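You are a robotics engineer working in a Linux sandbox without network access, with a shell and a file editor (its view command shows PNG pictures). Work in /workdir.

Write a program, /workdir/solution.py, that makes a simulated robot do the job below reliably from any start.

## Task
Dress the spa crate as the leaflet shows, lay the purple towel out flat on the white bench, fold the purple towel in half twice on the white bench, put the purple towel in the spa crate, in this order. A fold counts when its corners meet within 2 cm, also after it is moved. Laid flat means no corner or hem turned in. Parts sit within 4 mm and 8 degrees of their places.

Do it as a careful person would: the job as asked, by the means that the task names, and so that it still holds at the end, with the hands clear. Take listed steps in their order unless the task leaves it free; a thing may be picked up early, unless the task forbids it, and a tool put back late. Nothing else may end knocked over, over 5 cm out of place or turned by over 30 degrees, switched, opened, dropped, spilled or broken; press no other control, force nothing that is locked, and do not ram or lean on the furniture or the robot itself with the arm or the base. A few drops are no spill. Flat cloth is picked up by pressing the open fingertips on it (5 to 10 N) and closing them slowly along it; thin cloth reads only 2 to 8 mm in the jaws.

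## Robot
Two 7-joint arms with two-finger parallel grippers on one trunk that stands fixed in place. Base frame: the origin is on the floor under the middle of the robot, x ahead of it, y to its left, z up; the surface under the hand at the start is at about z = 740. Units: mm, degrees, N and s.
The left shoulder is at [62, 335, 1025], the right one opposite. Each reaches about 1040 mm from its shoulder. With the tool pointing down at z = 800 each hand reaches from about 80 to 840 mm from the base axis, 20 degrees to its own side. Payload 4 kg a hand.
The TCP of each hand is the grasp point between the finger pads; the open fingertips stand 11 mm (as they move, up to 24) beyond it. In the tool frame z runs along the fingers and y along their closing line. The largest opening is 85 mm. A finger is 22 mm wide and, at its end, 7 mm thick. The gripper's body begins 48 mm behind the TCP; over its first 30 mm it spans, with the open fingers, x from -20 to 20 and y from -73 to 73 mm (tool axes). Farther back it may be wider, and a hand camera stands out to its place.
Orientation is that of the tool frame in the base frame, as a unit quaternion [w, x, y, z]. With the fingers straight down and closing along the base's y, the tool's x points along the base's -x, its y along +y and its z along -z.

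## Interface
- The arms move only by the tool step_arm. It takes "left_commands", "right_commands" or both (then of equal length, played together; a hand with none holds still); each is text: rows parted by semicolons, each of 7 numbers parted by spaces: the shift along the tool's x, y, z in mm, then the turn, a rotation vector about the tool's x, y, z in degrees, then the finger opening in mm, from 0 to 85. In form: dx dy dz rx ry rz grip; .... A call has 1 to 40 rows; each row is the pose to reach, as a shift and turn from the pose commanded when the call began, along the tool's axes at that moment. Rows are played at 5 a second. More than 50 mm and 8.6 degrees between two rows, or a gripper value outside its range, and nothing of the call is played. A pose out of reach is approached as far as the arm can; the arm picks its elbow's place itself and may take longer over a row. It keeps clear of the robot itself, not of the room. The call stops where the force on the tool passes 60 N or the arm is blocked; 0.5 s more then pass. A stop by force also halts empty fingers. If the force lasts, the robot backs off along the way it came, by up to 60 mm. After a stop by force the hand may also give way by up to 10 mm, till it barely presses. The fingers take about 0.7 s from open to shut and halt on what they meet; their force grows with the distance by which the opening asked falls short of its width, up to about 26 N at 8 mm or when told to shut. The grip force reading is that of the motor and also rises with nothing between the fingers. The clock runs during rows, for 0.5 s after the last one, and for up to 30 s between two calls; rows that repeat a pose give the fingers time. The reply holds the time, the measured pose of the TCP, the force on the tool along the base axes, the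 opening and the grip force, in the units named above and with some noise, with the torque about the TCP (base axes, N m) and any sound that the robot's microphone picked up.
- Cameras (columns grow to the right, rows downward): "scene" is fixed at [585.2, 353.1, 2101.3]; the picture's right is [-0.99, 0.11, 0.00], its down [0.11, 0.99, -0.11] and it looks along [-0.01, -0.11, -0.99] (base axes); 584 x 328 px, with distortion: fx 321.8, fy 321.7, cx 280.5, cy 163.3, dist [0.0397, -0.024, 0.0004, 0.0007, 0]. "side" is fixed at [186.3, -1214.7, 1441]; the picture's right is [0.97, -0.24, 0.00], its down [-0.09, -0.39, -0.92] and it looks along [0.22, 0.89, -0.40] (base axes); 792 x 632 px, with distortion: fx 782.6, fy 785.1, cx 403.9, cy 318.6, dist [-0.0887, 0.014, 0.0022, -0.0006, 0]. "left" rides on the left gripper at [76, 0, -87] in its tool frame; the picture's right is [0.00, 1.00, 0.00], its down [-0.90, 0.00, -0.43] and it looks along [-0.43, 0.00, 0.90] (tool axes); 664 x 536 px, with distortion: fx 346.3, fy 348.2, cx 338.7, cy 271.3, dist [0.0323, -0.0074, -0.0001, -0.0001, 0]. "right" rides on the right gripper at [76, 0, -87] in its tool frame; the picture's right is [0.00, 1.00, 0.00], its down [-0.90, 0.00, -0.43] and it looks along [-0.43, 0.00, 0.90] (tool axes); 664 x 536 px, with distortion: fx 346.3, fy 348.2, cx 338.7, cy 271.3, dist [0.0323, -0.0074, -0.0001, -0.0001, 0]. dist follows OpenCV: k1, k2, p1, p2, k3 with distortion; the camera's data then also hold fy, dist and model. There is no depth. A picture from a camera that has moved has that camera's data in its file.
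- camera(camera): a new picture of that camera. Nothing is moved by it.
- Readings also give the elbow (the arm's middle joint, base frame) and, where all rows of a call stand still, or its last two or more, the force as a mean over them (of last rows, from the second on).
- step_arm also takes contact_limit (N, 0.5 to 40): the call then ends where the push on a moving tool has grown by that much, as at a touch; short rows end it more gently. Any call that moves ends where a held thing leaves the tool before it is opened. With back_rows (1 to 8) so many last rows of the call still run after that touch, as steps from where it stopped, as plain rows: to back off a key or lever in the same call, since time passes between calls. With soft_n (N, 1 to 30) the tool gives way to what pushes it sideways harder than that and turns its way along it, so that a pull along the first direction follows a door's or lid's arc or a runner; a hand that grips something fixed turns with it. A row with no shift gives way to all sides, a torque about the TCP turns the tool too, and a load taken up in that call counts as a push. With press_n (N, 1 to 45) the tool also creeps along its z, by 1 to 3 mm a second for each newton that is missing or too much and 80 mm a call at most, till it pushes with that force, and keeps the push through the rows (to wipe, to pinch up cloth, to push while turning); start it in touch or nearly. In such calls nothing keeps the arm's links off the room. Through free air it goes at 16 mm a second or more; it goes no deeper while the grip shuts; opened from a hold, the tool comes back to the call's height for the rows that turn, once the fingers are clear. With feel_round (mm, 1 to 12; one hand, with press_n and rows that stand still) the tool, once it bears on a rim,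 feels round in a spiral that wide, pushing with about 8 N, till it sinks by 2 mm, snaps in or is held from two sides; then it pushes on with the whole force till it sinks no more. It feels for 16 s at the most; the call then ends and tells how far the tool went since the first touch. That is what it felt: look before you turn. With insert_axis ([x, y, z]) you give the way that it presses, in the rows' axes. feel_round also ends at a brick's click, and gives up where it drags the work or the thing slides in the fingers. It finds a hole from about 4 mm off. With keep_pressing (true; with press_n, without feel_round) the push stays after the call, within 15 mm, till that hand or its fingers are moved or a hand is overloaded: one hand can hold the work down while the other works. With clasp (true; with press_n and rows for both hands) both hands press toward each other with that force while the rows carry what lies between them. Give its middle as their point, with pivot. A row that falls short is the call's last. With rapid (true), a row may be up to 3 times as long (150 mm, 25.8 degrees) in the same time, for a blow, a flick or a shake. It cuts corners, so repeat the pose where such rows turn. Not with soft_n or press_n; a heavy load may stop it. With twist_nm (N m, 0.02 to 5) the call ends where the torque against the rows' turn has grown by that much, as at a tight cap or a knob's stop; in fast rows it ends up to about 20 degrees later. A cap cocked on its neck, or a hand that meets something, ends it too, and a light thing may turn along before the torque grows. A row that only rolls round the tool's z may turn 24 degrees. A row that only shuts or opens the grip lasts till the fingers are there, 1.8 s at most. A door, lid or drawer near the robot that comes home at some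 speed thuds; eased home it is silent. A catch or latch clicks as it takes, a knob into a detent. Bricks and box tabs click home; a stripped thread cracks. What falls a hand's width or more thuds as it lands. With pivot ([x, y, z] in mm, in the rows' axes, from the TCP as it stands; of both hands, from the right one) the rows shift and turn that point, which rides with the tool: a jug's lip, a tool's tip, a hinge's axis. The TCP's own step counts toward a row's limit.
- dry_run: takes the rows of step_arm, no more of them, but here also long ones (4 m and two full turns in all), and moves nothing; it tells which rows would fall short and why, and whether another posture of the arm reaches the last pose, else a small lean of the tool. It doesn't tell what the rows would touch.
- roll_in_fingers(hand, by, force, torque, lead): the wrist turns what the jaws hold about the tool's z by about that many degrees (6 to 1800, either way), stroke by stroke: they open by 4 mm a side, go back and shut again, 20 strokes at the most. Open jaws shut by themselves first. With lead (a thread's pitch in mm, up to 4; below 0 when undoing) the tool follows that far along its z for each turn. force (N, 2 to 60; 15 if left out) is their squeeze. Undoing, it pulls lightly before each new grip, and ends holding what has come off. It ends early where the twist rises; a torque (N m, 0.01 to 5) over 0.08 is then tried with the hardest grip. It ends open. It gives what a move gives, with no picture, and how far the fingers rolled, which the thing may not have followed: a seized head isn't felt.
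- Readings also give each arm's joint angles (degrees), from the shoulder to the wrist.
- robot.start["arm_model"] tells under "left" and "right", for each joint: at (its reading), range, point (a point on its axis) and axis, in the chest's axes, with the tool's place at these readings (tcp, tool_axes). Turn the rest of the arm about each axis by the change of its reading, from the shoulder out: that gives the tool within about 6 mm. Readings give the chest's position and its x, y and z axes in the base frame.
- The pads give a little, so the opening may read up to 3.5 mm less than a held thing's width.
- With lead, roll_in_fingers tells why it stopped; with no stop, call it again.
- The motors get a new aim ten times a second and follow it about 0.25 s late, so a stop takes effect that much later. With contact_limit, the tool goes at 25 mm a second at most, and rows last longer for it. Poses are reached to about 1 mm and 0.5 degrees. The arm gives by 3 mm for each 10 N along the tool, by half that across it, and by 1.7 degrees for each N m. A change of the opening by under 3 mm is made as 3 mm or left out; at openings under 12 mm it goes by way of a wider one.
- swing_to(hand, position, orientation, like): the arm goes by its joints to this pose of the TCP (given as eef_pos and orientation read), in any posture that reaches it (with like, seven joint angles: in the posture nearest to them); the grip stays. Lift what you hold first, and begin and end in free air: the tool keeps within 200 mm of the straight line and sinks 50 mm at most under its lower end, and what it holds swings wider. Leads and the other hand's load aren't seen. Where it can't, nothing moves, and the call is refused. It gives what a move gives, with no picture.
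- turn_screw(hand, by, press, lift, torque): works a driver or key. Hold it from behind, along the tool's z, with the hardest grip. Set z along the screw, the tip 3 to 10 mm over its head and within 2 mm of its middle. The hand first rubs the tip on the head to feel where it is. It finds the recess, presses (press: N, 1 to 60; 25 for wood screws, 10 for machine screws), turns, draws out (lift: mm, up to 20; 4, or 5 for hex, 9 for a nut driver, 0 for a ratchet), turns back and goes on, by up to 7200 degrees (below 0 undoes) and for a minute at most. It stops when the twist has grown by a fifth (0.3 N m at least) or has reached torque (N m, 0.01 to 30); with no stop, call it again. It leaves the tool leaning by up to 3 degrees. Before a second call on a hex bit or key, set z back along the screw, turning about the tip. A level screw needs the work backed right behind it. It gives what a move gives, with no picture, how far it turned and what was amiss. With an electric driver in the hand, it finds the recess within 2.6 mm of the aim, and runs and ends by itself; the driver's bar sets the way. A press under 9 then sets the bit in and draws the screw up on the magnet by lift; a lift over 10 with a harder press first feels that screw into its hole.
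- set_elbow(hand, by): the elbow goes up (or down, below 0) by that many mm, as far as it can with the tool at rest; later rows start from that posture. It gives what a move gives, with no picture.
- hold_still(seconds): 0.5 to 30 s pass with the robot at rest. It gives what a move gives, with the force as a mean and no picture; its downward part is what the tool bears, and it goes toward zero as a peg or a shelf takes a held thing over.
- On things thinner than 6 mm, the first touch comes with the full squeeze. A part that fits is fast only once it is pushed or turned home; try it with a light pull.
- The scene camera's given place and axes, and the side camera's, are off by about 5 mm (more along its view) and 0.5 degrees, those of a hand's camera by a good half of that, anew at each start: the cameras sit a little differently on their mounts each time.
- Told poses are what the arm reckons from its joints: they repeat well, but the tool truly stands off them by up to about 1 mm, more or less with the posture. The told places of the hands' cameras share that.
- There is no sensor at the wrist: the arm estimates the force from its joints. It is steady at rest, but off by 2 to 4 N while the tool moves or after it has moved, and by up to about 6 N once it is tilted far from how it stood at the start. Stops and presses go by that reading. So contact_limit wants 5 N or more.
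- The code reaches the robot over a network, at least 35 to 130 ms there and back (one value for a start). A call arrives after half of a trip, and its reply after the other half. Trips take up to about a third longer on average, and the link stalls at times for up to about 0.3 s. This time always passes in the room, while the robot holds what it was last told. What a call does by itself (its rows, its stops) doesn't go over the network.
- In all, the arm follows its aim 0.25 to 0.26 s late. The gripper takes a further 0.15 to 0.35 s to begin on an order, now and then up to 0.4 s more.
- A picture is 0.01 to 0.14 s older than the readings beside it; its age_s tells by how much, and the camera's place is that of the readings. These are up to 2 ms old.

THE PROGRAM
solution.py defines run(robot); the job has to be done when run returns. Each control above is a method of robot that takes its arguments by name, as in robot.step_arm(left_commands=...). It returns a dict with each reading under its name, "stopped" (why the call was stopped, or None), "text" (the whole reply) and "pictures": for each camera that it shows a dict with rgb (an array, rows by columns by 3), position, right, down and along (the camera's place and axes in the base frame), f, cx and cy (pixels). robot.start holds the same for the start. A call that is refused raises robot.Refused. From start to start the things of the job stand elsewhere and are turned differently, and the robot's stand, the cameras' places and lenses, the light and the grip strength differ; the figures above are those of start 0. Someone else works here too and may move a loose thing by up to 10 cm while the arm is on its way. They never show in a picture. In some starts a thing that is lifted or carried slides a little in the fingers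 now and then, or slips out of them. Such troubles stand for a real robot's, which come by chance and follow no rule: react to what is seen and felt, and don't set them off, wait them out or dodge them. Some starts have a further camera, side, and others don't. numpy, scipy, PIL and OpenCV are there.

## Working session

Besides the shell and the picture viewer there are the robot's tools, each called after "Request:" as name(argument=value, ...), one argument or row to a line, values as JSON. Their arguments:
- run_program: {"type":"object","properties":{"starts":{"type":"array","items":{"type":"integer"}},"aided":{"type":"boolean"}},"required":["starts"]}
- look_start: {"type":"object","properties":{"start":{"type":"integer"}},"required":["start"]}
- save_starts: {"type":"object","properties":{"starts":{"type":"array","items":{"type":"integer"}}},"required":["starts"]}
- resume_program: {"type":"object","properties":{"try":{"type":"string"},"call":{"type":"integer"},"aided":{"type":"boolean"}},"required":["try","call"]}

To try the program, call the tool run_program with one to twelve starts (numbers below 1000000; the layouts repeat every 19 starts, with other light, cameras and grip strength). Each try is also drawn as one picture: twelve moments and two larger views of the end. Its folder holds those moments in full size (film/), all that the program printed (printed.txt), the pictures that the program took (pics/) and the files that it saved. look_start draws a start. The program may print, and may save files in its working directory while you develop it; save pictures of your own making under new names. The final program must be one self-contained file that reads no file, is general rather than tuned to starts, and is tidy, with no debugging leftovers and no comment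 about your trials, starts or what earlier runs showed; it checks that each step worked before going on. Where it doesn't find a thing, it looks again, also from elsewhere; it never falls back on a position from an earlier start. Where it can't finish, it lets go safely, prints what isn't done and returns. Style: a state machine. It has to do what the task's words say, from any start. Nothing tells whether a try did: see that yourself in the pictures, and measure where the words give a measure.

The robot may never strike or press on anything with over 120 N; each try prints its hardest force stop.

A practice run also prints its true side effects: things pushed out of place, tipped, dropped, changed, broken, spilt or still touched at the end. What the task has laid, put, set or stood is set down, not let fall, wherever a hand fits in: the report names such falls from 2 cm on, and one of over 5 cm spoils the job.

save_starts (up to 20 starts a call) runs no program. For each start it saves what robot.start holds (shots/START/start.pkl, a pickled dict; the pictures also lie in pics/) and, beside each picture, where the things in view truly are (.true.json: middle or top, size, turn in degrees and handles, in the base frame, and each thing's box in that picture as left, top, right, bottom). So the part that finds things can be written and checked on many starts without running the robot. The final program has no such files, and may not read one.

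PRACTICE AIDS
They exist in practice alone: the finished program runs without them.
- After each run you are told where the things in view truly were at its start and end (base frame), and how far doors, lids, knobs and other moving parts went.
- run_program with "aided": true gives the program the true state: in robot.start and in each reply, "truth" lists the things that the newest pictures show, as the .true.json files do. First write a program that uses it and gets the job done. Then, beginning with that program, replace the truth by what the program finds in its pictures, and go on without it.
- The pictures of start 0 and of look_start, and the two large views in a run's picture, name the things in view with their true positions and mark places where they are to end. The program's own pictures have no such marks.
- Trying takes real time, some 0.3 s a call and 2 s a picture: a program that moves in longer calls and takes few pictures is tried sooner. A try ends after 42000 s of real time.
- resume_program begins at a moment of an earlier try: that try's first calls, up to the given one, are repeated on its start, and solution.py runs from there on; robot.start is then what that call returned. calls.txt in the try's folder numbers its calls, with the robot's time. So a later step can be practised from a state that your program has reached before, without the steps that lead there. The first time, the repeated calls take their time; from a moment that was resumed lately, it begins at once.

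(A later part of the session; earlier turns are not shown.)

```bash
cd /workdir; ls; wc -l src/*.py; cat exp.py; cat src/x_dbg.py
```

```text
build.sh
exp.py
lib0.py
old
pics
runs
shots
solution.py
src
start0
tools
work
   175 src/a_base.py
   181 src/b_view.py
    93 src/c_crate.py
   224 src/d_parts.py
   242 src/e_plan.py
   229 src/e_towel.py
   157 src/f_rig.py
   333 src/g_dress.py
   298 src/h_fold.py
   129 src/x_dbg.py
     4 src/x_ids.py
  2065 total
def run(robot):
    job = Job(Spy(robot))
    TUNE.update(shear=(0, 8)[START % 2], roll3=(12, 25, 0)[START % 3])
    drive(job, towel_only(job), 430)
    job.rig.look('scene'); log('END', tw(), gaps())


import time as _time, json as _json, traceback as _tb
_LOG = open('log.txt', 'a')
np.set_printoptions(suppress=True, linewidth=200, precision=1)
def log(*a, **k):
    print(*a, file=_LOG, flush=True)
T0 = _time.time()
KNOWN = {}; LOOKS = []; CALLS = [0]
NAMES = {'jar': 'bath salts jar', 'bottle': 'citrus lotion bottle', 'candle': 'red votive candle', 'soap': 'guest soap', 'bow': 'yellow clip bow'}
def body(t):
    x = heading(t['yaw']); a = np.radians(t['tilt'])
    z = np.cos(a) * UP + np.sin(a) * heading(t['yaw'] - 90)
    return Pose(t['centre'], np.stack([x, np.cross(z, x), z], -1))
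class Spy:
    def __init__(self, robot):
        self._r = robot; self.start = robot.start; self.Refused = robot.Refused; self.learn(robot.start); self.t = 0
    def learn(self, r):
        for t in r.get('truth', []):
            if 'centre' in t: KNOWN[t['name']] = t
    def __getattr__(self, name):
        def call(**k):
            CALLS[0] += 1
            try: r = getattr(self._r, name)(**k)
            except self.Refused as e: log('    REFUSED', name, str(e)[:150]); raise
            self.learn(r); self.t = r.get('time', self.t); text = r.get('text', '')
            flags = [w for w in ('out of reach', 'leant', 'left the tool', 'heard') if w in text]
            if (r.get('stopped') or flags) and name != 'set_elbow':
                hands = [h for h in HANDS if h + '_commands' in k or k.get('hand') == h]
                log('    #%d %s' % (CALLS[0], name), (r.get('stopped') or '').replace('stopped in ', '').replace('the force on the tool changed', 'touch')[:42], flags, [l for l in text.split('\n') if 'heard' in l or 'leant' in l][:1], *[(h[0], r[h + '_eef_pos'], r[h + '_force'], r[h + '_opening']) for h in hands])
            if name == 'swing_to' and self.t > 14: log('    #%d' % CALLS[0], name, k.get('hand'))
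            return r
        return call
_look = Rig.look
def look(self, camera):
    v = _look(self, camera); v.n = CALLS[0]
    m = self.mount.get(camera, Pose())
    LOOKS.append(dict(n=v.n, camera=camera, opening=v.opening, mount=[m.p.tolist(), m.R.tolist()], truth=dict(KNOWN)))
    _json.dump(LOOKS, open('looks.json', 'w'))
    return v
Rig.look = look
def err(part, pose):
    t = KNOWN.get(NAMES[part.name])
    if not t or pose is None: return 'none' if pose is None else str(pose.p)
    B = body(t); return 'err %s dz %.0f dx %.0f' % (pose.p - B.p, angle_between(pose.R[:, 2], B.R[:, 2]), 0 if part.round else angle_between(pose.R[:, 0], B.R[:, 0]))
_follow = follow_part
def follow_part(part, view, pose, *a, **k):
    r = _follow(part, view, pose, *a, **k)
    log('    follow #%d' % view.n, part.name, 'from', err(part, pose), '->', err(part, r)); return r
_pose_part = pose_part
def pose_part(part, patches):
    r = _pose_part(part, patches); t = KNOWN.get(NAMES[part.name])
    bad = t and (norm(r[0].p - t['centre']) > 4 or angle_between(r[0].R[:, 2], body(t).R[:, 2]) > 8)
    if bad and r[1] and len(patches) > 1 or part is getattr(JOB[0], 'part', None): log('    pose', [p.view.n for p in patches], part.name, err(part, r[0]), r[1], 'BAD' if bad else '')
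    return r
_fit_crate = fit_crate
def fit_crate(views, crate, calibrate=False, covers=None):
    r = _fit_crate(views, crate, calibrate, covers); t = KNOWN.get('spa crate')
    if len(views) == 3 or (not calibrate and (r[2] < 0.75 * r[3] or r[2] < 70 or t and norm(r[0].p[:2] - t['centre'][:2]) > 2)):
        log('    crate', [v.n for v in views], 'err', (r[0].p - t['centre'])[:2] if t else r[0].p, 'share %d/%d' % r[2:], *(['mount', r[1].p] if calibrate else []))
    return r
JOB = [None]
def drive(job, state, limit=520):
    JOB[0] = job
    try:
        while state and job.rig.robot.t < limit:
            extra = ''
            if state.__name__ == 'take':
                t = job.transfer; a = job.scene.loose[job.part] @ t.grasp
                extra = '%s merit %.0f seat %s lean %.0f open %.0f hold %s %s' % (t.hand, t.merit, t.to_seat, angle_between(a.R[:, 2], -UP), t.take_opening, t.grasp.p, '' if t.to_seat else t.goal.p)
            if state.__name__ not in ('choose_part', 'plan'):
                log('%s #%d t=%.0f real=%.0f' % (state.__name__, CALLS[0], job.rig.robot.t, _time.time() - T0), getattr(getattr(job, 'part', None), 'name', ''), extra)
            try: state = state()
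            except Lost:
                log('  LOST at', [l.strip().split(', ', 1)[1] for l in _tb.format_exc().splitlines() if 'File' in l][1:], [job.rig.opening(h) for h in HANDS]); state = job.let_down
    except Exception:
        log(''.join(_tb.format_exc().splitlines(True)[-6:]))
def dress_report():
    c = KNOWN.get('spa crate')
    if not c: return
    C = Pose(at(c['centre'], 740), turn(UP, c['yaw']))
    for p in PARTS:
        t = KNOWN.get(NAMES[p.name])
        if t: d = (C @ p.seat()).inv() @ body(t); log('RESULT', p.name, d.p, 'tilt', t['tilt'], '' if p.round else 'yaw %.0f' % wrap(d.yaw, 360 if p is BOW else 180))

import os as _os
START = int(_os.getcwd().split('start')[-1]) if 'start' in _os.getcwd() else 0
def tcorners():
    t = KNOWN.get('purple towel'); return np.array(t['own_corners']) if t else np.zeros((4, 3))
def tw():
    t = KNOWN.get('purple towel')
    return 'T %s open %.2f top %.0f' % (' '.join('%d,%d,%d' % (c[0], c[1], c[2] - 740) for c in t['own_corners']), t['lies_open'], t['top_z'] - 740) if t else ''
def gaps():
    k = tcorners(); return 'gaps ' + ' '.join('%d%d:%.0f' % (i, j, norm((k[i] - k[j])[:2])) for i, j in combinations(range(4), 2) if norm(k[i] - k[j]) < 90)
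def which(p):
    k = tcorners(); d = norm((k - p)[:, :2] if p[2] < 760 else k - p); return 'c%d@%.0f' % (d.argmin(), d.min())
_see = Folder.see_towel
def see_towel(self):
    o = _see(self); pair, d = o.long_edge()
    log('  see #%d a%.3f flat %d box %s doubt %.1f' % (CALLS[0], o.area / LONG / SHORT, o.is_flat(), o.box[1], d), [which(t.place) for t in pair or ()], tw(), gaps()); return o
Folder.see_towel = see_towel
_pinch = Folder.pinch
def pinch(self, pinches):
    text = ['%s %s %s lean %.0f m%.0f' % (h[0], p.spot[:2], which(p.spot), angle_between(p.axes[:, 2], -UP), p.merit) for h, p in pinches.items()]
    try: _pinch(self, pinches)
    finally: log('  pinch #%d' % CALLS[0], text, [(self.rig.opening(h), self.rig.force(h)[2]) for h in pinches])
Folder.pinch = pinch
_drift = Folder.drift
def drift(self, hand, tip, z=CLOTH_Z):
    d = _drift(self, hand, tip, z); log('    drift #%d' % CALLS[0], hand[0], d[:2], which(tip.place + d)); return d
Folder.drift = drift
_lowest = lowest_point
def lowest_point(views, top):
    r = _lowest(views, top); k = tcorners(); log('    lowest #%d' % CALLS[0], r, 'true', k[k[:, 2].argmin()], 'top', which(top)); return r
_release = Folder.release
def release(self, ways, opening=38.0):
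    log('  release #%d' % CALLS[0], [(h[0], self.held_point(h).round(), self.rig.opening(h), self.rig.force(h).round()) for h in ways]); _release(self, ways, opening)
Folder.release = release
_plan_lay = plan_lay
def plan_lay(*a):
    f = _plan_lay(*a); log('  lay at', f.p[:2], '%.0f' % f.yaw); return f
class Job(Dresser, Folder): pass
def towel_only(job):
    def start():
        job.survey(); sc = job.scene
        job.towel_place, sc.towel, sc.loose = sc.towel.pose.p, None, {}
        sc.seated = {p: p.seat() for p in PARTS}
        return job.study
    return start
```

```bash
cd /workdir; cat src/e_towel.py
```

```text
# ---------------------------------------------------------------- the towel as it shows

LONG, SHORT = 418.0, 273.0
DIAGONAL = np.hypot(LONG, SHORT)
CLOTH_Z = BENCH_Z + 3


@dataclass
class Tip:
    """A corner of an outline: its place, the ways in which the outline leaves it, and how much of its point is missing."""
    place: np.ndarray
    arms: np.ndarray
    blunt: float

    @property
    def angle(self):
        return angle_between(*self.arms)

    @property
    def inward(self):
        return unit(self.arms.sum(0))

    @property
    def flaw(self):
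        """Below 1 for the clean right angle of a corner that lies flat."""
        return max(abs(self.angle - 90) / 20, self.blunt / 7)

    def arm(self, way):
        return self.arms[np.argmax(self.arms @ way)]


class Outline:
    """What all the views agree on of the towel's outline at a height."""

    def __init__(self, views, z=CLOTH_Z):
        self.area, self.tips, self.whole = 0.0, [], False
        coarse = Grid((150, -450), (1000, 820), 5.0)
        mask, _ = self.draw(coarse, views, z)
        if mask.sum() < 20:
            return
        grid = Grid(coarse.xy[mask].min(0) - 20, coarse.xy[mask].max(0) + 20, 1.0)
        mask, seen = self.draw(grid, views, z)
        rim = max(cv2.findContours(mask.astype(np.uint8), cv2.RETR_EXTERNAL, cv2.CHAIN_APPROX_NONE)[0], key=len)[:, 0, ::-1]
        length = np.cumsum(norm(rim - np.roll(rim, 1, 0)))
        marks = np.arange(0.0, length[-1])
        cut = np.interp(marks, length, ndimage.binary_dilation(~seen, iterations=4)[tuple(rim.T)]) > 0
        rim = grid.place(np.stack([np.interp(marks, length, column) for column in rim.T], -1))
        self.rim = np.column_stack([rim, np.full(len(rim), BENCH_Z)])
        self.area, self.middle, self.whole = float(mask.sum()), at(grid.xy[mask].mean(0), BENCH_Z), cut.mean() < 0.004
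        ahead, behind = (np.roll(self.rim, k, 0) - self.rim for k in (-28, 28))
        angle = angle_between(ahead, behind)
        angle[sample(mask, grid.index(self.rim + (ahead + behind) / 4)[:, ::-1]) < 0.5] = 180
        sharpest = (angle < 135) & (angle == ndimage.minimum_filter1d(angle, 45, mode="wrap"))
        sharpest &= ~ndimage.maximum_filter1d(cut, 50, mode="wrap")
        self.tips = [self.tip_at(k) for k in np.flatnonzero(sharpest & ~np.roll(sharpest, 1))]

    @staticmethod
    def draw(grid, views, z):
        shown = np.array([grid.draw(view, ~view.hidden, z) > 0.9 for view in views])
        purple = np.array([grid.draw(view, view.mask("purple"), z) > 0.5 for view in views])
        return largest(ndimage.binary_opening((purple | ~shown).all(0) & shown.any(0))), shown.any(0)

    def tip_at(self, index):
        middles, arms = [], []
        for side in (1, -1):
            points = self.rim[(index + side * np.arange(7, 40)) % len(self.rim)]
            way = np.linalg.svd(points - points.mean(0))[2][0]
            middles.append(points.mean(0))
            arms.append(way * np.sign(way @ (points[-1] - points[0])))
        along = np.linalg.lstsq(np.array([arms[0], -arms[1]]).T, middles[1] - middles[0], rcond=None)[0][0]
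        point = middles[0] + along * arms[0]
        blunt = norm(self.rim - point).min()
        return Tip(point if blunt < 4 else self.rim[index], np.array(arms), blunt)

    def tip_near(self, place, within):
        tip = min(self.tips, key=lambda tip: norm((tip.place - place)[:2]), default=None)
        return tip if tip and norm((tip.place - place)[:2]) < within else None

    @cached_property
    def box(self):
        """The smallest box round it: its frame, with y along the longer side and x away from the robot, and its size."""
        middle, size, angle = cv2.minAreaRect(self.rim[:, :2].astype(np.float32))
        return Pose(at(middle, BENCH_Z), turn(UP, wrap(angle + 90 * (size[0] > size[1]), 180))), np.sort(size)

    def corners(self):
        """The tips in the box's corners: near right, near left, far right, far left; None if one is missing."""
        frame, size = self.box
        tips = [self.tip_near(frame.apply(at(np.multiply(way, size) / 2, 0)), 60) for way in product((-1, 1), (-1, 1))]
        return tips if all(tips) else None

    def is_flat(self):
        """Whether the whole towel shows, with four clean corners."""
        tips = self.corners()
        if not tips or self.area < 0.965 * LONG * SHORT or max(tip.flaw for tip in tips) > 1:
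            return False
        sides = [(0, 1, LONG), (2, 3, LONG), (0, 2, SHORT), (1, 3, SHORT)]
        return all(norm(tips[i].place - tips[j].place) > 0.96 * length for i, j, length in sides)

    def long_edge(self):
        """The two tips most likely to be the ends of a long hem, and the doubt about them (below 2: little)."""
        best = (None, np.inf)
        for pair in combinations(self.tips, 2):
            way = pair[1].place - pair[0].place
            ends = sorted(min(max(tip.flaw, angle_between(tip.arm(side * way), side * way) / 16), 2.2 + (tip.angle > 100))
                          for tip, side in zip(pair, (1, -1)))
            doubt = ends[0] + 0.4 * ends[1] + max(norm(way) - LONG - 6, (LONG - norm(way)) / 2.5, 0) / 12
            best = min(best, (pair, doubt), key=lambda option: option[1])
        return best


def lowest_point(views, top):
    """The lowest part of a towel that hangs from a point, as far as all the views agree on it; None if they don't."""
    reach = np.arange(-110.0, 111, 4)
    points = top + np.stack(np.meshgrid(reach, reach, np.arange(-540.0, -60, 4)), -1).reshape(-1, 3)
    if len(views) == 1:
        points = points[np.abs((points - top) @ unit(at(top - views[0].pose.p, 0))) < 6]
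    for view in views:
        points = points[sample(ndimage.binary_opening(view.mask("purple"), iterations=2), view.project(points)) > 0.5]
    if len(points) < 30:
        return None
    lowest = points[points[:, 2].argmin()]
    near = points[(points[:, 2] < lowest[2] + 22) & (norm(points - lowest) < 40)]
    return at(near.mean(0), lowest[2])


# ---------------------------------------------------------------- handling cloth

def finger_pose(point, axes, opening=0.0):
    """The tool's pose with the middle of the fingertips over the point and their lowest edge at its height."""
    drop = 11 * np.abs(axes[..., 2, 0]) + (opening / 2 + 5) * np.abs(axes[..., 2, 1])
    return Pose(point + drop[..., None] * UP - tip_reach(opening) * axes[..., 2], axes)


def cloth_axes(side, lean, swing):
    """As tool_axes; then the fingertips are swung along a level vector, by its length in degrees."""
    return from_rotvec(np.cross(swing, UP)) @ tool_axes(side, lean)


def comfort(arm, tools, opening, solids):
    """Zero for poses that the arm reaches with ease and with room to spare, else less."""
    room = clearance(tools, opening, solids)
    return 2 * np.minimum(arm.ease(tools) - 16, 0) + 1.5 * np.minimum(room - 14, 0) + 10 * np.minimum(room - 4, 0)


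def carry_pose(arm, solids, point, side, swing=0 * UP, opening=0.0, like=None):
    """The pose that holds cloth at a point, leaning no more than reach and room ask for, and its merit."""
    lean, roll = np.array(list(product(np.arange(-30.0, 66, 5), np.arange(-30.0, 31, 5)))).T
    axes = cloth_axes(side, lean, swing + roll[:, None] * heading(side + 90))
    tools = finger_pose(point, axes)
    merit = comfort(arm, tools, opening, solids) - 0.12 * np.abs(lean) - 0.2 * np.abs(roll)
    if like:
        merit -= 0.1 * angle_between(axes[..., 2], like.R[:, 2])
    return tools[merit.argmax()], merit.max()


@dataclass
class Pinch:
    """One finger presses on the spot; the other comes in from outside the cloth's edge."""
    spot: np.ndarray
    outward: np.ndarray
    opening: float
    side: float
    axes: np.ndarray
    merit: float

    def tool(self, opening):
        return finger_pose(self.spot + self.outward * opening / 2, self.axes, opening)


PINCH_LEANS = np.arange(-25.0, 51, 5)


def pinch_merits(arm, solids, tools, opening):
    """For tool poses with the leans of a pinch along their last dimension."""
    return comfort(arm, tools, opening, solids) - 0.25 * np.abs(PINCH_LEANS)


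def plan_pinch(arm, solids, spot, outward, opening, roll=0.0, turns=(0,), later=()):
    """The best pinch, given the places (point, outward way) to which it will be carried."""
    options = []
    for twist, flank in product(turns, (90, -90)):
        way = turn(UP, twist) @ outward
        side = bearing(way) + flank
        axes = cloth_axes(side, PINCH_LEANS, -roll * way)
        tools = finger_pose(spot + way * opening / 2, axes, opening)
        wrist = arm.solve(tools)[0][:, 6]
        merit = np.minimum(pinch_merits(arm, solids, tools, opening), pinch_merits(arm, solids, tools.moved(75 * UP), opening))
        merit -= 0.3 * abs(twist) + 0.02 * np.abs(wrist)
        for point, onward in later:
            merit += 0.5 * carry_pose(arm, solids, point, bearing(onward) + flank)[1]
            merit -= np.maximum(np.abs(wrist - arm.sign[6] * wrap(bearing(onward) - bearing(way))) - 155, 0)
        options.append(Pinch(spot, way, opening, side, axes[merit.argmax()], merit.max()))
    return max(options, key=lambda pinch: pinch.merit)


def lay_path(depth):
    """How far behind their last place and how high the hands pass as they trail a hanging cloth out on the bench."""
    return np.array([(depth + 95, depth + 25), (depth + 25, depth - 15), (depth - 35, depth - 50), (45, 30), (0, 5)])


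def plan_lay(arms, scene, corners):
    """Where to lay a cloth down, so that it lies free and the hands get at its corners.

    Gives a frame with its y along the held line, toward the left hand, and its x into the cloth.
    The corners are given in that frame: near right, far right, far left, near left."""
    depth, along = np.vstack([np.linspace(a, b, 5)[:-1] for a, b in zip(corners, np.roll(corners, -1, 0))]).T
    path, things = lay_path(depth.max()), scene.things()
    shape = np.vstack([np.stack([back + np.maximum(depth - height, 0), along, np.maximum(height - depth, 0)], -1)
                       for back, height in path[[1, 2, 4]]])
    x, y, yaw = np.array(list(product(np.arange(235.0, 520, 14), np.arange(430.0, 660, 7), np.arange(-63.0, 31, 7)))).T
    frames = Pose(np.stack([x, y, np.full(len(x), BENCH_Z)], -1), turn(UP, yaw))
    lying = frames.apply(shape[shape[:, 2] < 10])
    margin = np.minimum(lying[..., 0] - 220, 780 - lying[..., 1]).min(1)
    frames, margin = frames[margin > 0], margin[margin > 0]
    hands = frames.apply([(path[0, 0], side * along.max(), path[0, 1] + up) for side in (-1, 1) for up in (0, 100)])
    room = np.min([np.minimum(solid.distance(frames.apply(shape)).min(1) - 12, solid.distance(hands).min(1) - 60)
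                   for solid in things], axis=0)
    reach = norm((hands[:, 0] - arms["right"].shoulder)[:, :2])
    merit = sum(np.minimum(3 * gap, 0.3 * np.minimum(gap, 40) + 25) for gap in (room, margin))
    merit -= 0.15 * np.maximum(reach - 900, 0) + 0.25 * np.abs(frames.yaw)
    best = np.argsort(-merit)[:300]
    frames, merit = frames[best], merit[best]
    for hand, corner, flanks in (("right", corners[0], [90]), ("right", corners[1], [90]), ("left", corners[3], [90, -90])):
        spots = frames.apply([at(corner + 30 * unit(corners.mean(0) - corner), 0)])
        tools = [finger_pose(spots, tool_axes(frames.yaw[:, None] + flank, PINCH_LEANS), 38) for flank in flanks]
        merit += np.max([pinch_merits(arms[hand], [*SURROUNDINGS, *things], tool, 38) for tool in tools], axis=(0, 2))
    return frames[merit.argmax()]
```

```bash
cd /workdir; cat src/h_fold.py
```

```text
# ---------------------------------------------------------------- the job: the towel

HANG = np.array([552.0, 415.0, 1375.0])
CATCH_AXES = tool_axes(86, 74)
TUNE = dict(bite=21, shear=0, roll2=8, bite2=26, roll3=12, bite3=32, z2=24)


class Lost(Exception):
    """The towel is not where it was seen, or not in the fingers."""


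class Folder(Lookout):
    """The states that spread the towel, fold it and put it in the crate."""

    corners_known = ()
    last_area = 0.0

    def obstacles(self):
        return [*SURROUNDINGS, *self.scene.things()]

    def see_towel(self):
        """Looks from two sides, or more, until the whole outline shows."""
        views = []
        for _ in range(6):
            place = at(np.clip(self.towel_place[:2], (380, 150), (680, 600)), BENCH_Z)
            views = views[-2:] + [self.view("left", place, 520, 12, views[-2:], grip=85)]
            outline = Outline(views)
            if outline.area and outline.whole and len(views) > 1:
                self.outline, self.towel_place = outline, outline.middle
                return outline
            if not outline.area:
                self.park(*HANDS)
                outline, views = Outline([self.rig.look("scene")]), []
            self.towel_place = outline.middle if outline.area else at((450, 500), BENCH_Z)
        raise GiveUp("the towel doesn't show")

    def approach(self, hand, pinch, tip, z=CLOTH_Z):
        """Goes over a pinch and corrects it by what the hand's camera shows of the tip beside it."""
        if not self.rig.travel({hand: pinch.tool(pinch.opening).moved(75 * UP)}, CLEAR_Z + 35, self.scene.solids(), pinch.opening):
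            raise Lost
        pinch.spot = pinch.spot + self.drift(hand, tip, z)

    def drift(self, hand, tip, z=CLOTH_Z):
        seen = Outline([self.rig.look(hand)], z).tip_near(tip.place, 22)
        if not seen:
            raise Lost
        return seen.place - tip.place

    def pinch(self, pinches):
        """Presses the open fingers on the cloth and sweeps the outer finger up to the inner one."""
        rig, rows = self.rig, {}
        for hand, pinch in pinches.items():
            tool = pinch.tool(pinch.opening)
            rows[hand] = [(tool.moved(z * UP), pinch.opening) for z in (55, 38, 24, 14, 7, 2.5, 0.5, 0.5)]
        rig.play(rows)
        for hand, pinch in pinches.items():
            start = rig.pose(hand).moved(-pinch.tool(pinch.opening).p)
            steps = [(width, width) for width in np.linspace(pinch.opening, 14, 5)[1:]] + [(9, 0), (4, 0), (2, 0), (2, 0)]
            rows[hand] = [(start.moved(pinch.tool(width).p), grip) for width, grip in steps]
        rig.play(rows)
        self.sides = {hand: pinch.side for hand, pinch in pinches.items()}
        self.check_hold(*pinches)

    def check_hold(self, *hands):
        if "left the tool" in self.rig.reading["text"] or min(map(self.rig.opening, hands)) < 0.8:
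            raise Lost

    def carry(self, paths, step=25.0):
        """Carries cloth along {hand: [(point, the camera's side, swing), ...]}."""
        rig, poses = self.rig, {hand: [] for hand in paths}
        for hand, path in paths.items():
            pose = rig.pose(hand)
            for point, side, swing in path:
                pose = carry_pose(rig.arms[hand], self.obstacles(), point, side, swing, 38 * (point[2] < BENCH_Z + 35), pose)[0]
                poses[hand].append(pose)
        stopped = rig.together(poses, step)
        self.check_hold(*paths)
        if stopped:
            raise Lost

    def held_point(self, hand):
        return self.rig.pose(hand).apply(tip_reach(0) * UP)

    def release(self, ways, opening=38.0):
        """Opens each hand toward one side, so that the cloth's edge falls that way, and lifts it clear."""
        rig, rows = self.rig, {}
        for hand, way in ways.items():
            here, now = rig.pose(hand), rig.opening(hand)
            widths = np.linspace(max(14, now + 6), opening, 3)[[0, 1, 2, 2, 2]]
            rows[hand] = [(here.moved(way * (width - now) / 2), width) for width in widths]
            rows[hand] += [(rows[hand][-1][0].moved(z * UP), opening) for z in (10, 25, 45, 70, 100)]
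        rig.play(rows)

    def lay(self, frame, span, depth, flanks, stretch_to=0.0):
        """Trails the cloth that hangs between the hands out on the bench, and lets go."""
        rig, (trail, along) = self.rig, frame.R.T[:2]

        def paths(stations, swing):
            return {hand: [(frame.apply((back, side * span / 2, height)), frame.yaw + flanks[hand], swing * trail)
                           for back, height in stations] for hand, side in zip(HANDS, (1, -1))}

        stations = lay_path(depth)
        self.carry(paths(stations[:1] + (0, 25), 10), 35)
        self.rig.note(rig.robot.hold_still(seconds=1.0))
        self.carry(paths(stations, 15))
        self.corners_known = [self.held_point(hand) for hand in HANDS]
        self.release({hand: -trail for hand in HANDS})
        self.towel_place = frame.apply((depth / 2, 0, 0))

    def let_down(self):
        """Lays down whatever a hand still holds of the towel, and clears the hands."""
        rig = self.rig
        for hand in ("right", "left"):
            if rig.opening(hand) < 0.8 or rig.grip[hand] > 0:
                self.release({hand: 0 * UP}, 50)
                rig.travel({hand: PARKS[hand]}, 1000, self.scene.solids())
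        holding = [hand for hand in HANDS if rig.grip[hand] == 0]
        if len(holding) == 2:
            self.release({"right": 0 * UP}, 50)
            self.park("right")
        for hand in holding[:1]:
            point, side = self.held_point(hand), bearing(rig.pose(hand).R[:, 1]) - 90
            points = [at((500, 470), point[2]), at((330, 430), BENCH_Z + 20)] if point[2] > BENCH_Z + 60 else []
            for point in points:
                rig.move(hand, carry_pose(rig.arms[hand], self.obstacles(), point, side)[0], step=30)
            self.release({hand: 0 * UP}, 50)
        return self.study

    def study(self):
        """Chooses the next step from the towel's outline."""
        self.count("laying the towel flat", 16)
        outline = self.see_towel()
        if outline.is_flat():
            return self.fold_lengthwise
        self.pair, doubt = outline.long_edge()
        self.tries["idle"] = 0 if outline.area > min(self.last_area + 4000, 0.85 * LONG * SHORT) else self.tries["idle"] + 1
        self.last_area = outline.area
        return self.spread if doubt < 3.2 and self.tries["idle"] < 2 else self.hang

    def hang(self):
        """Takes the tip that is most like a corner and holds the towel up by it."""
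        rig, outline = self.rig, self.outline
        self.last_area, options = 0.0, []
        for tip in outline.tips:
            pinch = plan_pinch(rig.arms["left"], self.obstacles(), tip.place + 28 * tip.inward, -tip.inward, 44, turns=(0, 25, -25))
            known = any(norm((tip.place - corner)[:2]) < 60 for corner in self.corners_known[1:])
            worth = pinch.merit + 0.4 * norm(tip.place - outline.middle) - 12 * min(tip.flaw, 3) + 40 * known
            options.append((worth - 40 * self.tries[tuple(np.round(tip.place[:2] / 40))], tip, pinch))
        _, tip, pinch = max(options, key=lambda option: option[0])
        self.tries[tuple(np.round(tip.place[:2] / 40))] += 1
        self.approach("left", pinch, tip)
        self.pinch({"left": pinch})
        rig.shift("left", 70 * UP, step=20)
        self.check_hold("left")
        rig.travel({"left": finger_pose(HANG, tool_axes(10, 42))}, 0, self.scene.solids(), step=35)
        self.check_hold("left")
        return self.catch

    def catch(self):
        """The lowest point of the hanging towel is a corner: the right hand takes it, and both lay the towel down."""
        rig, top, solids = self.rig, self.held_point("left"), self.scene.solids()
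        ahead, beside = unit(at(CATCH_AXES[:, 2], 0)), CATCH_AXES[:, 1]
        rig.travel({"right": Pose(at(top - 240 * ahead, 1120), CATCH_AXES)}, 1100, solids, 85)
        low = lowest_point([rig.look("right")], top)
        if low is None:
            raise Lost
        rig.move("left", carry_pose(rig.arms["left"], solids, top - (low[2] - 890) * UP, 10)[0], step=25)
        top, views = self.held_point("left"), []
        for offset in (-60, 120, 30):
            rig.move("right", Pose(at(top - 180 * ahead + offset * beside, 965), CATCH_AXES), rest=2)
            views.append(rig.look("right"))
        low = lowest_point(views, top)
        if low is None:
            raise Lost
        tool = Pose(low + 20 * UP, CATCH_AXES).backed(2)
        rig.move("right", tool.backed(110), tool, step=20, rest=1)
        rig.set_grip("right", 16, rows=6)
        rig.set_grip("right", 0)
        self.check_hold(*HANDS)
        span = norm(self.held_point("left") - self.held_point("right")) + 5
        depth = LONG * SHORT / DIAGONAL
        frame = plan_lay(rig.arms, self.scene, np.array([(0, -span / 2), (depth, -100), (depth, 100), (0, span / 2)]))
        self.lay(frame, span, depth, {"left": 0, "right": 90})
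        return self.study

    def spread(self):
        """Takes the two ends of a long hem and lays the towel out from it."""
        rig, tips = self.rig, sorted(self.pair, key=lambda tip: -tip.place @ heading(80))
        along = unit(tips[0].place - tips[1].place)
        outward = np.cross(UP, along)
        spots = [tip.place + 30 * tip.inward for tip in tips]
        span = norm(spots[0] - spots[1])
        frame = plan_lay(rig.arms, self.scene, np.array([(-20, -LONG / 2), (252, -LONG / 2), (252, LONG / 2), (-20, LONG / 2)]))
        pinches = {}
        for hand, tip, spot, side in zip(HANDS, tips, spots, (1, -1)):
            way = outward * np.sign(-outward @ max(tips, key=lambda tip: tip.angle).inward)
            turned = turn(UP, frame.yaw + 90 - bearing(along)) @ way
            later = [(frame.apply((back, side * span / 2, height)), turned) for back, height in lay_path(252)[[0, -1]]]
            pinches[hand] = plan_pinch(rig.arms[hand], self.obstacles(), spot, way, 40, turns=(0, 20, -20), later=later)
        for hand, tip in zip(HANDS, tips):
            self.approach(hand, pinches[hand], tip)
        self.pinch(pinches)
        flanks = {hand: 90 * np.round(wrap(self.sides[hand] - bearing(along) + 90) / 90) for hand in HANDS}
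        rig.together({hand: [rig.pose(hand).moved(50 * UP)] for hand in HANDS}, 20)
        self.check_hold(*HANDS)
        if max(tip.flaw for tip in tips) > 1:
            high = int(tips[1].angle < tips[0].angle)
            low = frame.apply((170, (2 * high - 1) * 70, 110))
            points = {HANDS[1 - high]: low, HANDS[high]: low + (1 - 2 * high) * 170 * frame.R[:, 1] + 320 * UP}
            self.carry({hand: [(points[hand], frame.yaw + flanks[hand], 0 * UP)] for hand in HANDS}, 35)
        self.lay(frame, norm(pinches["left"].spot - pinches["right"].spot) + 2, 252, flanks)
        return self.study

    def fold_lengthwise(self):
        """Both hands take the near corners to the far ones."""
        rig, (frame, _), tips = self.rig, self.outline.box, self.outline.corners()
        (ahead, left), bite = frame.R.T[:2], TUNE["bite"]
        near, far, pinches, goals = dict(zip(HANDS, tips[1::-1])), dict(zip(HANDS, tips[:1:-1])), {}, {}
        for hand, side in zip(HANDS, (1, -1)):
            spot = near[hand].place + 22 * near[hand].arm(-side * left) + bite * near[hand].arm(ahead)
            goals[hand] = far[hand].place + 22 * far[hand].arm(-side * left) + (bite - 4) * far[hand].arm(-ahead) + TUNE["shear"] * left
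            pinches[hand] = plan_pinch(rig.arms[hand], self.obstacles(), spot, -ahead, 38, later=[(goals[hand], -ahead)])
        for hand in HANDS:
            self.approach(hand, pinches[hand], near[hand])
        self.pinch(pinches)

        def paths(*stations):
            return {hand: [(pinches[hand].spot + share * (goals[hand] - pinches[hand].spot) + height * UP, self.sides[hand],
                            -swing * ahead) for share, height, swing in stations] for hand in HANDS}

        self.carry(paths((0.04, 25, 0), (0.5, 117, 0), (0.72, 85, 5)), 20)
        for hand in HANDS:
            goals[hand] = goals[hand] + self.drift(hand, far[hand])
        self.carry(paths((0.92, 38, 10), (1, 9, 12)), 15)
        self.release({hand: ahead for hand in HANDS})
        self.towel_place = frame.apply((SHORT / 4, 0, 0))
        return self.fold_across

    def fold_across(self):
        """The left hand takes the strip's near end, draws the strip toward the crate as it lifts, and lays it on the far end."""
        rig, outline, bite = self.rig, self.see_towel(), TUNE["bite2"]
        (frame, size), tips = outline.box, outline.corners()
        if not tips or size[0] > 175 or size[1] < 390:
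            raise GiveUp("bad strip")
        ahead, left = frame.R.T[:2]
        spot = tips[2].place + 62 * unit(tips[0].place - tips[2].place) + bite * left
        later = [(spot + 220 * left + 25 * UP, -left)]
        pinch = plan_pinch(rig.arms["left"], self.obstacles(), spot, -left, bite + 16, TUNE["roll2"], later=later)
        self.approach("left", pinch, tips[2], CLOTH_Z + 4)
        self.pinch({"left": pinch})
        self.carry({"left": [(pinch.spot + way * left + height * UP, pinch.side, 0 * UP) for way, height in ((0, 30), (0, 195), (90, 185))]}, 20)
        end = Outline([rig.look("left")], CLOTH_Z + 4).tip_near(tips[3].place - 130 * left, 70)
        if not end:
            raise Lost
        goal = end.place + 62 * end.arm(-ahead) + (bite - 2) * end.arm(-left)
        self.carry({"left": [(goal - back * left + height * UP, pinch.side, -swing * left)
                             for back, height, swing in ((110, 135, 5), (25, 60, 10), (0, TUNE["z2"], 12))]}, 15)
        self.release({"left": left}, 44)
        self.towel_place = goal - 80 * left
        return self.stow

    def stow(self):
        """Takes the folded towel by its open end and lays it in the crate."""
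        rig, arm, bite = self.rig, self.rig.arms["left"], TUNE["bite3"]
        outline = self.see_towel()
        (frame, size), tips = outline.box, outline.corners()
        if not tips or size[0] > 185 or size[1] > 260:
            raise GiveUp("bad pack")
        self.watch_crate("left")
        left, crate, solids = frame.R[:, 1], self.scene.crate, self.obstacles()
        spot, depth, options = (tips[1].place + tips[3].place) / 2 - bite * left, size[1] - bite, []
        for sign, across in product((1, -1), (10, 20, 30, 40)):
            way = sign * crate.R[:, 1]
            goal = crate.apply((across, 5, FLOOR)) + (size[1] / 2 - bite) * way
            later = [(goal + 20 * UP, way), (goal - depth * way + 330 * UP, way)]
            pinch = plan_pinch(arm, solids, spot, left, bite + 14, TUNE["roll3"], later=later)
            options.append((pinch.merit - 0.2 * abs(across - 25) + 3 * sign, pinch, goal, way))
        _, pinch, goal, way = max(options, key=lambda option: option[0])
        self.approach("left", pinch, tips[3 if heading(pinch.side) @ frame.R[:, 0] > 0 else 1], CLOTH_Z + 9)
        self.pinch({"left": pinch})
        side = pinch.side + wrap(bearing(way) - bearing(left))
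        self.carry({"left": [(pinch.spot - back * left + height * UP, pinch.side, 0 * UP)
                             for back, height in ((0, 30), (depth - 70, depth), (depth - 70, depth + 160))]}, 20)
        over = goal - (depth - 12) * way
        rig.travel({"left": carry_pose(arm, solids, at(over, BENCH_Z + depth + 160), side)[0]}, 0, solids, step=25)
        self.check_hold("left")
        self.carry({"left": [(goal - back * way + height * UP, side, 0 * UP) for back, height in
                             ((depth - 12, depth + 50), (depth - 12, depth + 5), (depth - 50, depth - 25), (50, 55), (0, 5))]}, 15)
        self.release({"left": way}, rig.opening("left") + 16)
        self.towel_place = crate.p
        return self.check_stowed

    def check_stowed(self):
        self.see_towel()
        self.park(*HANDS)
        return None
```

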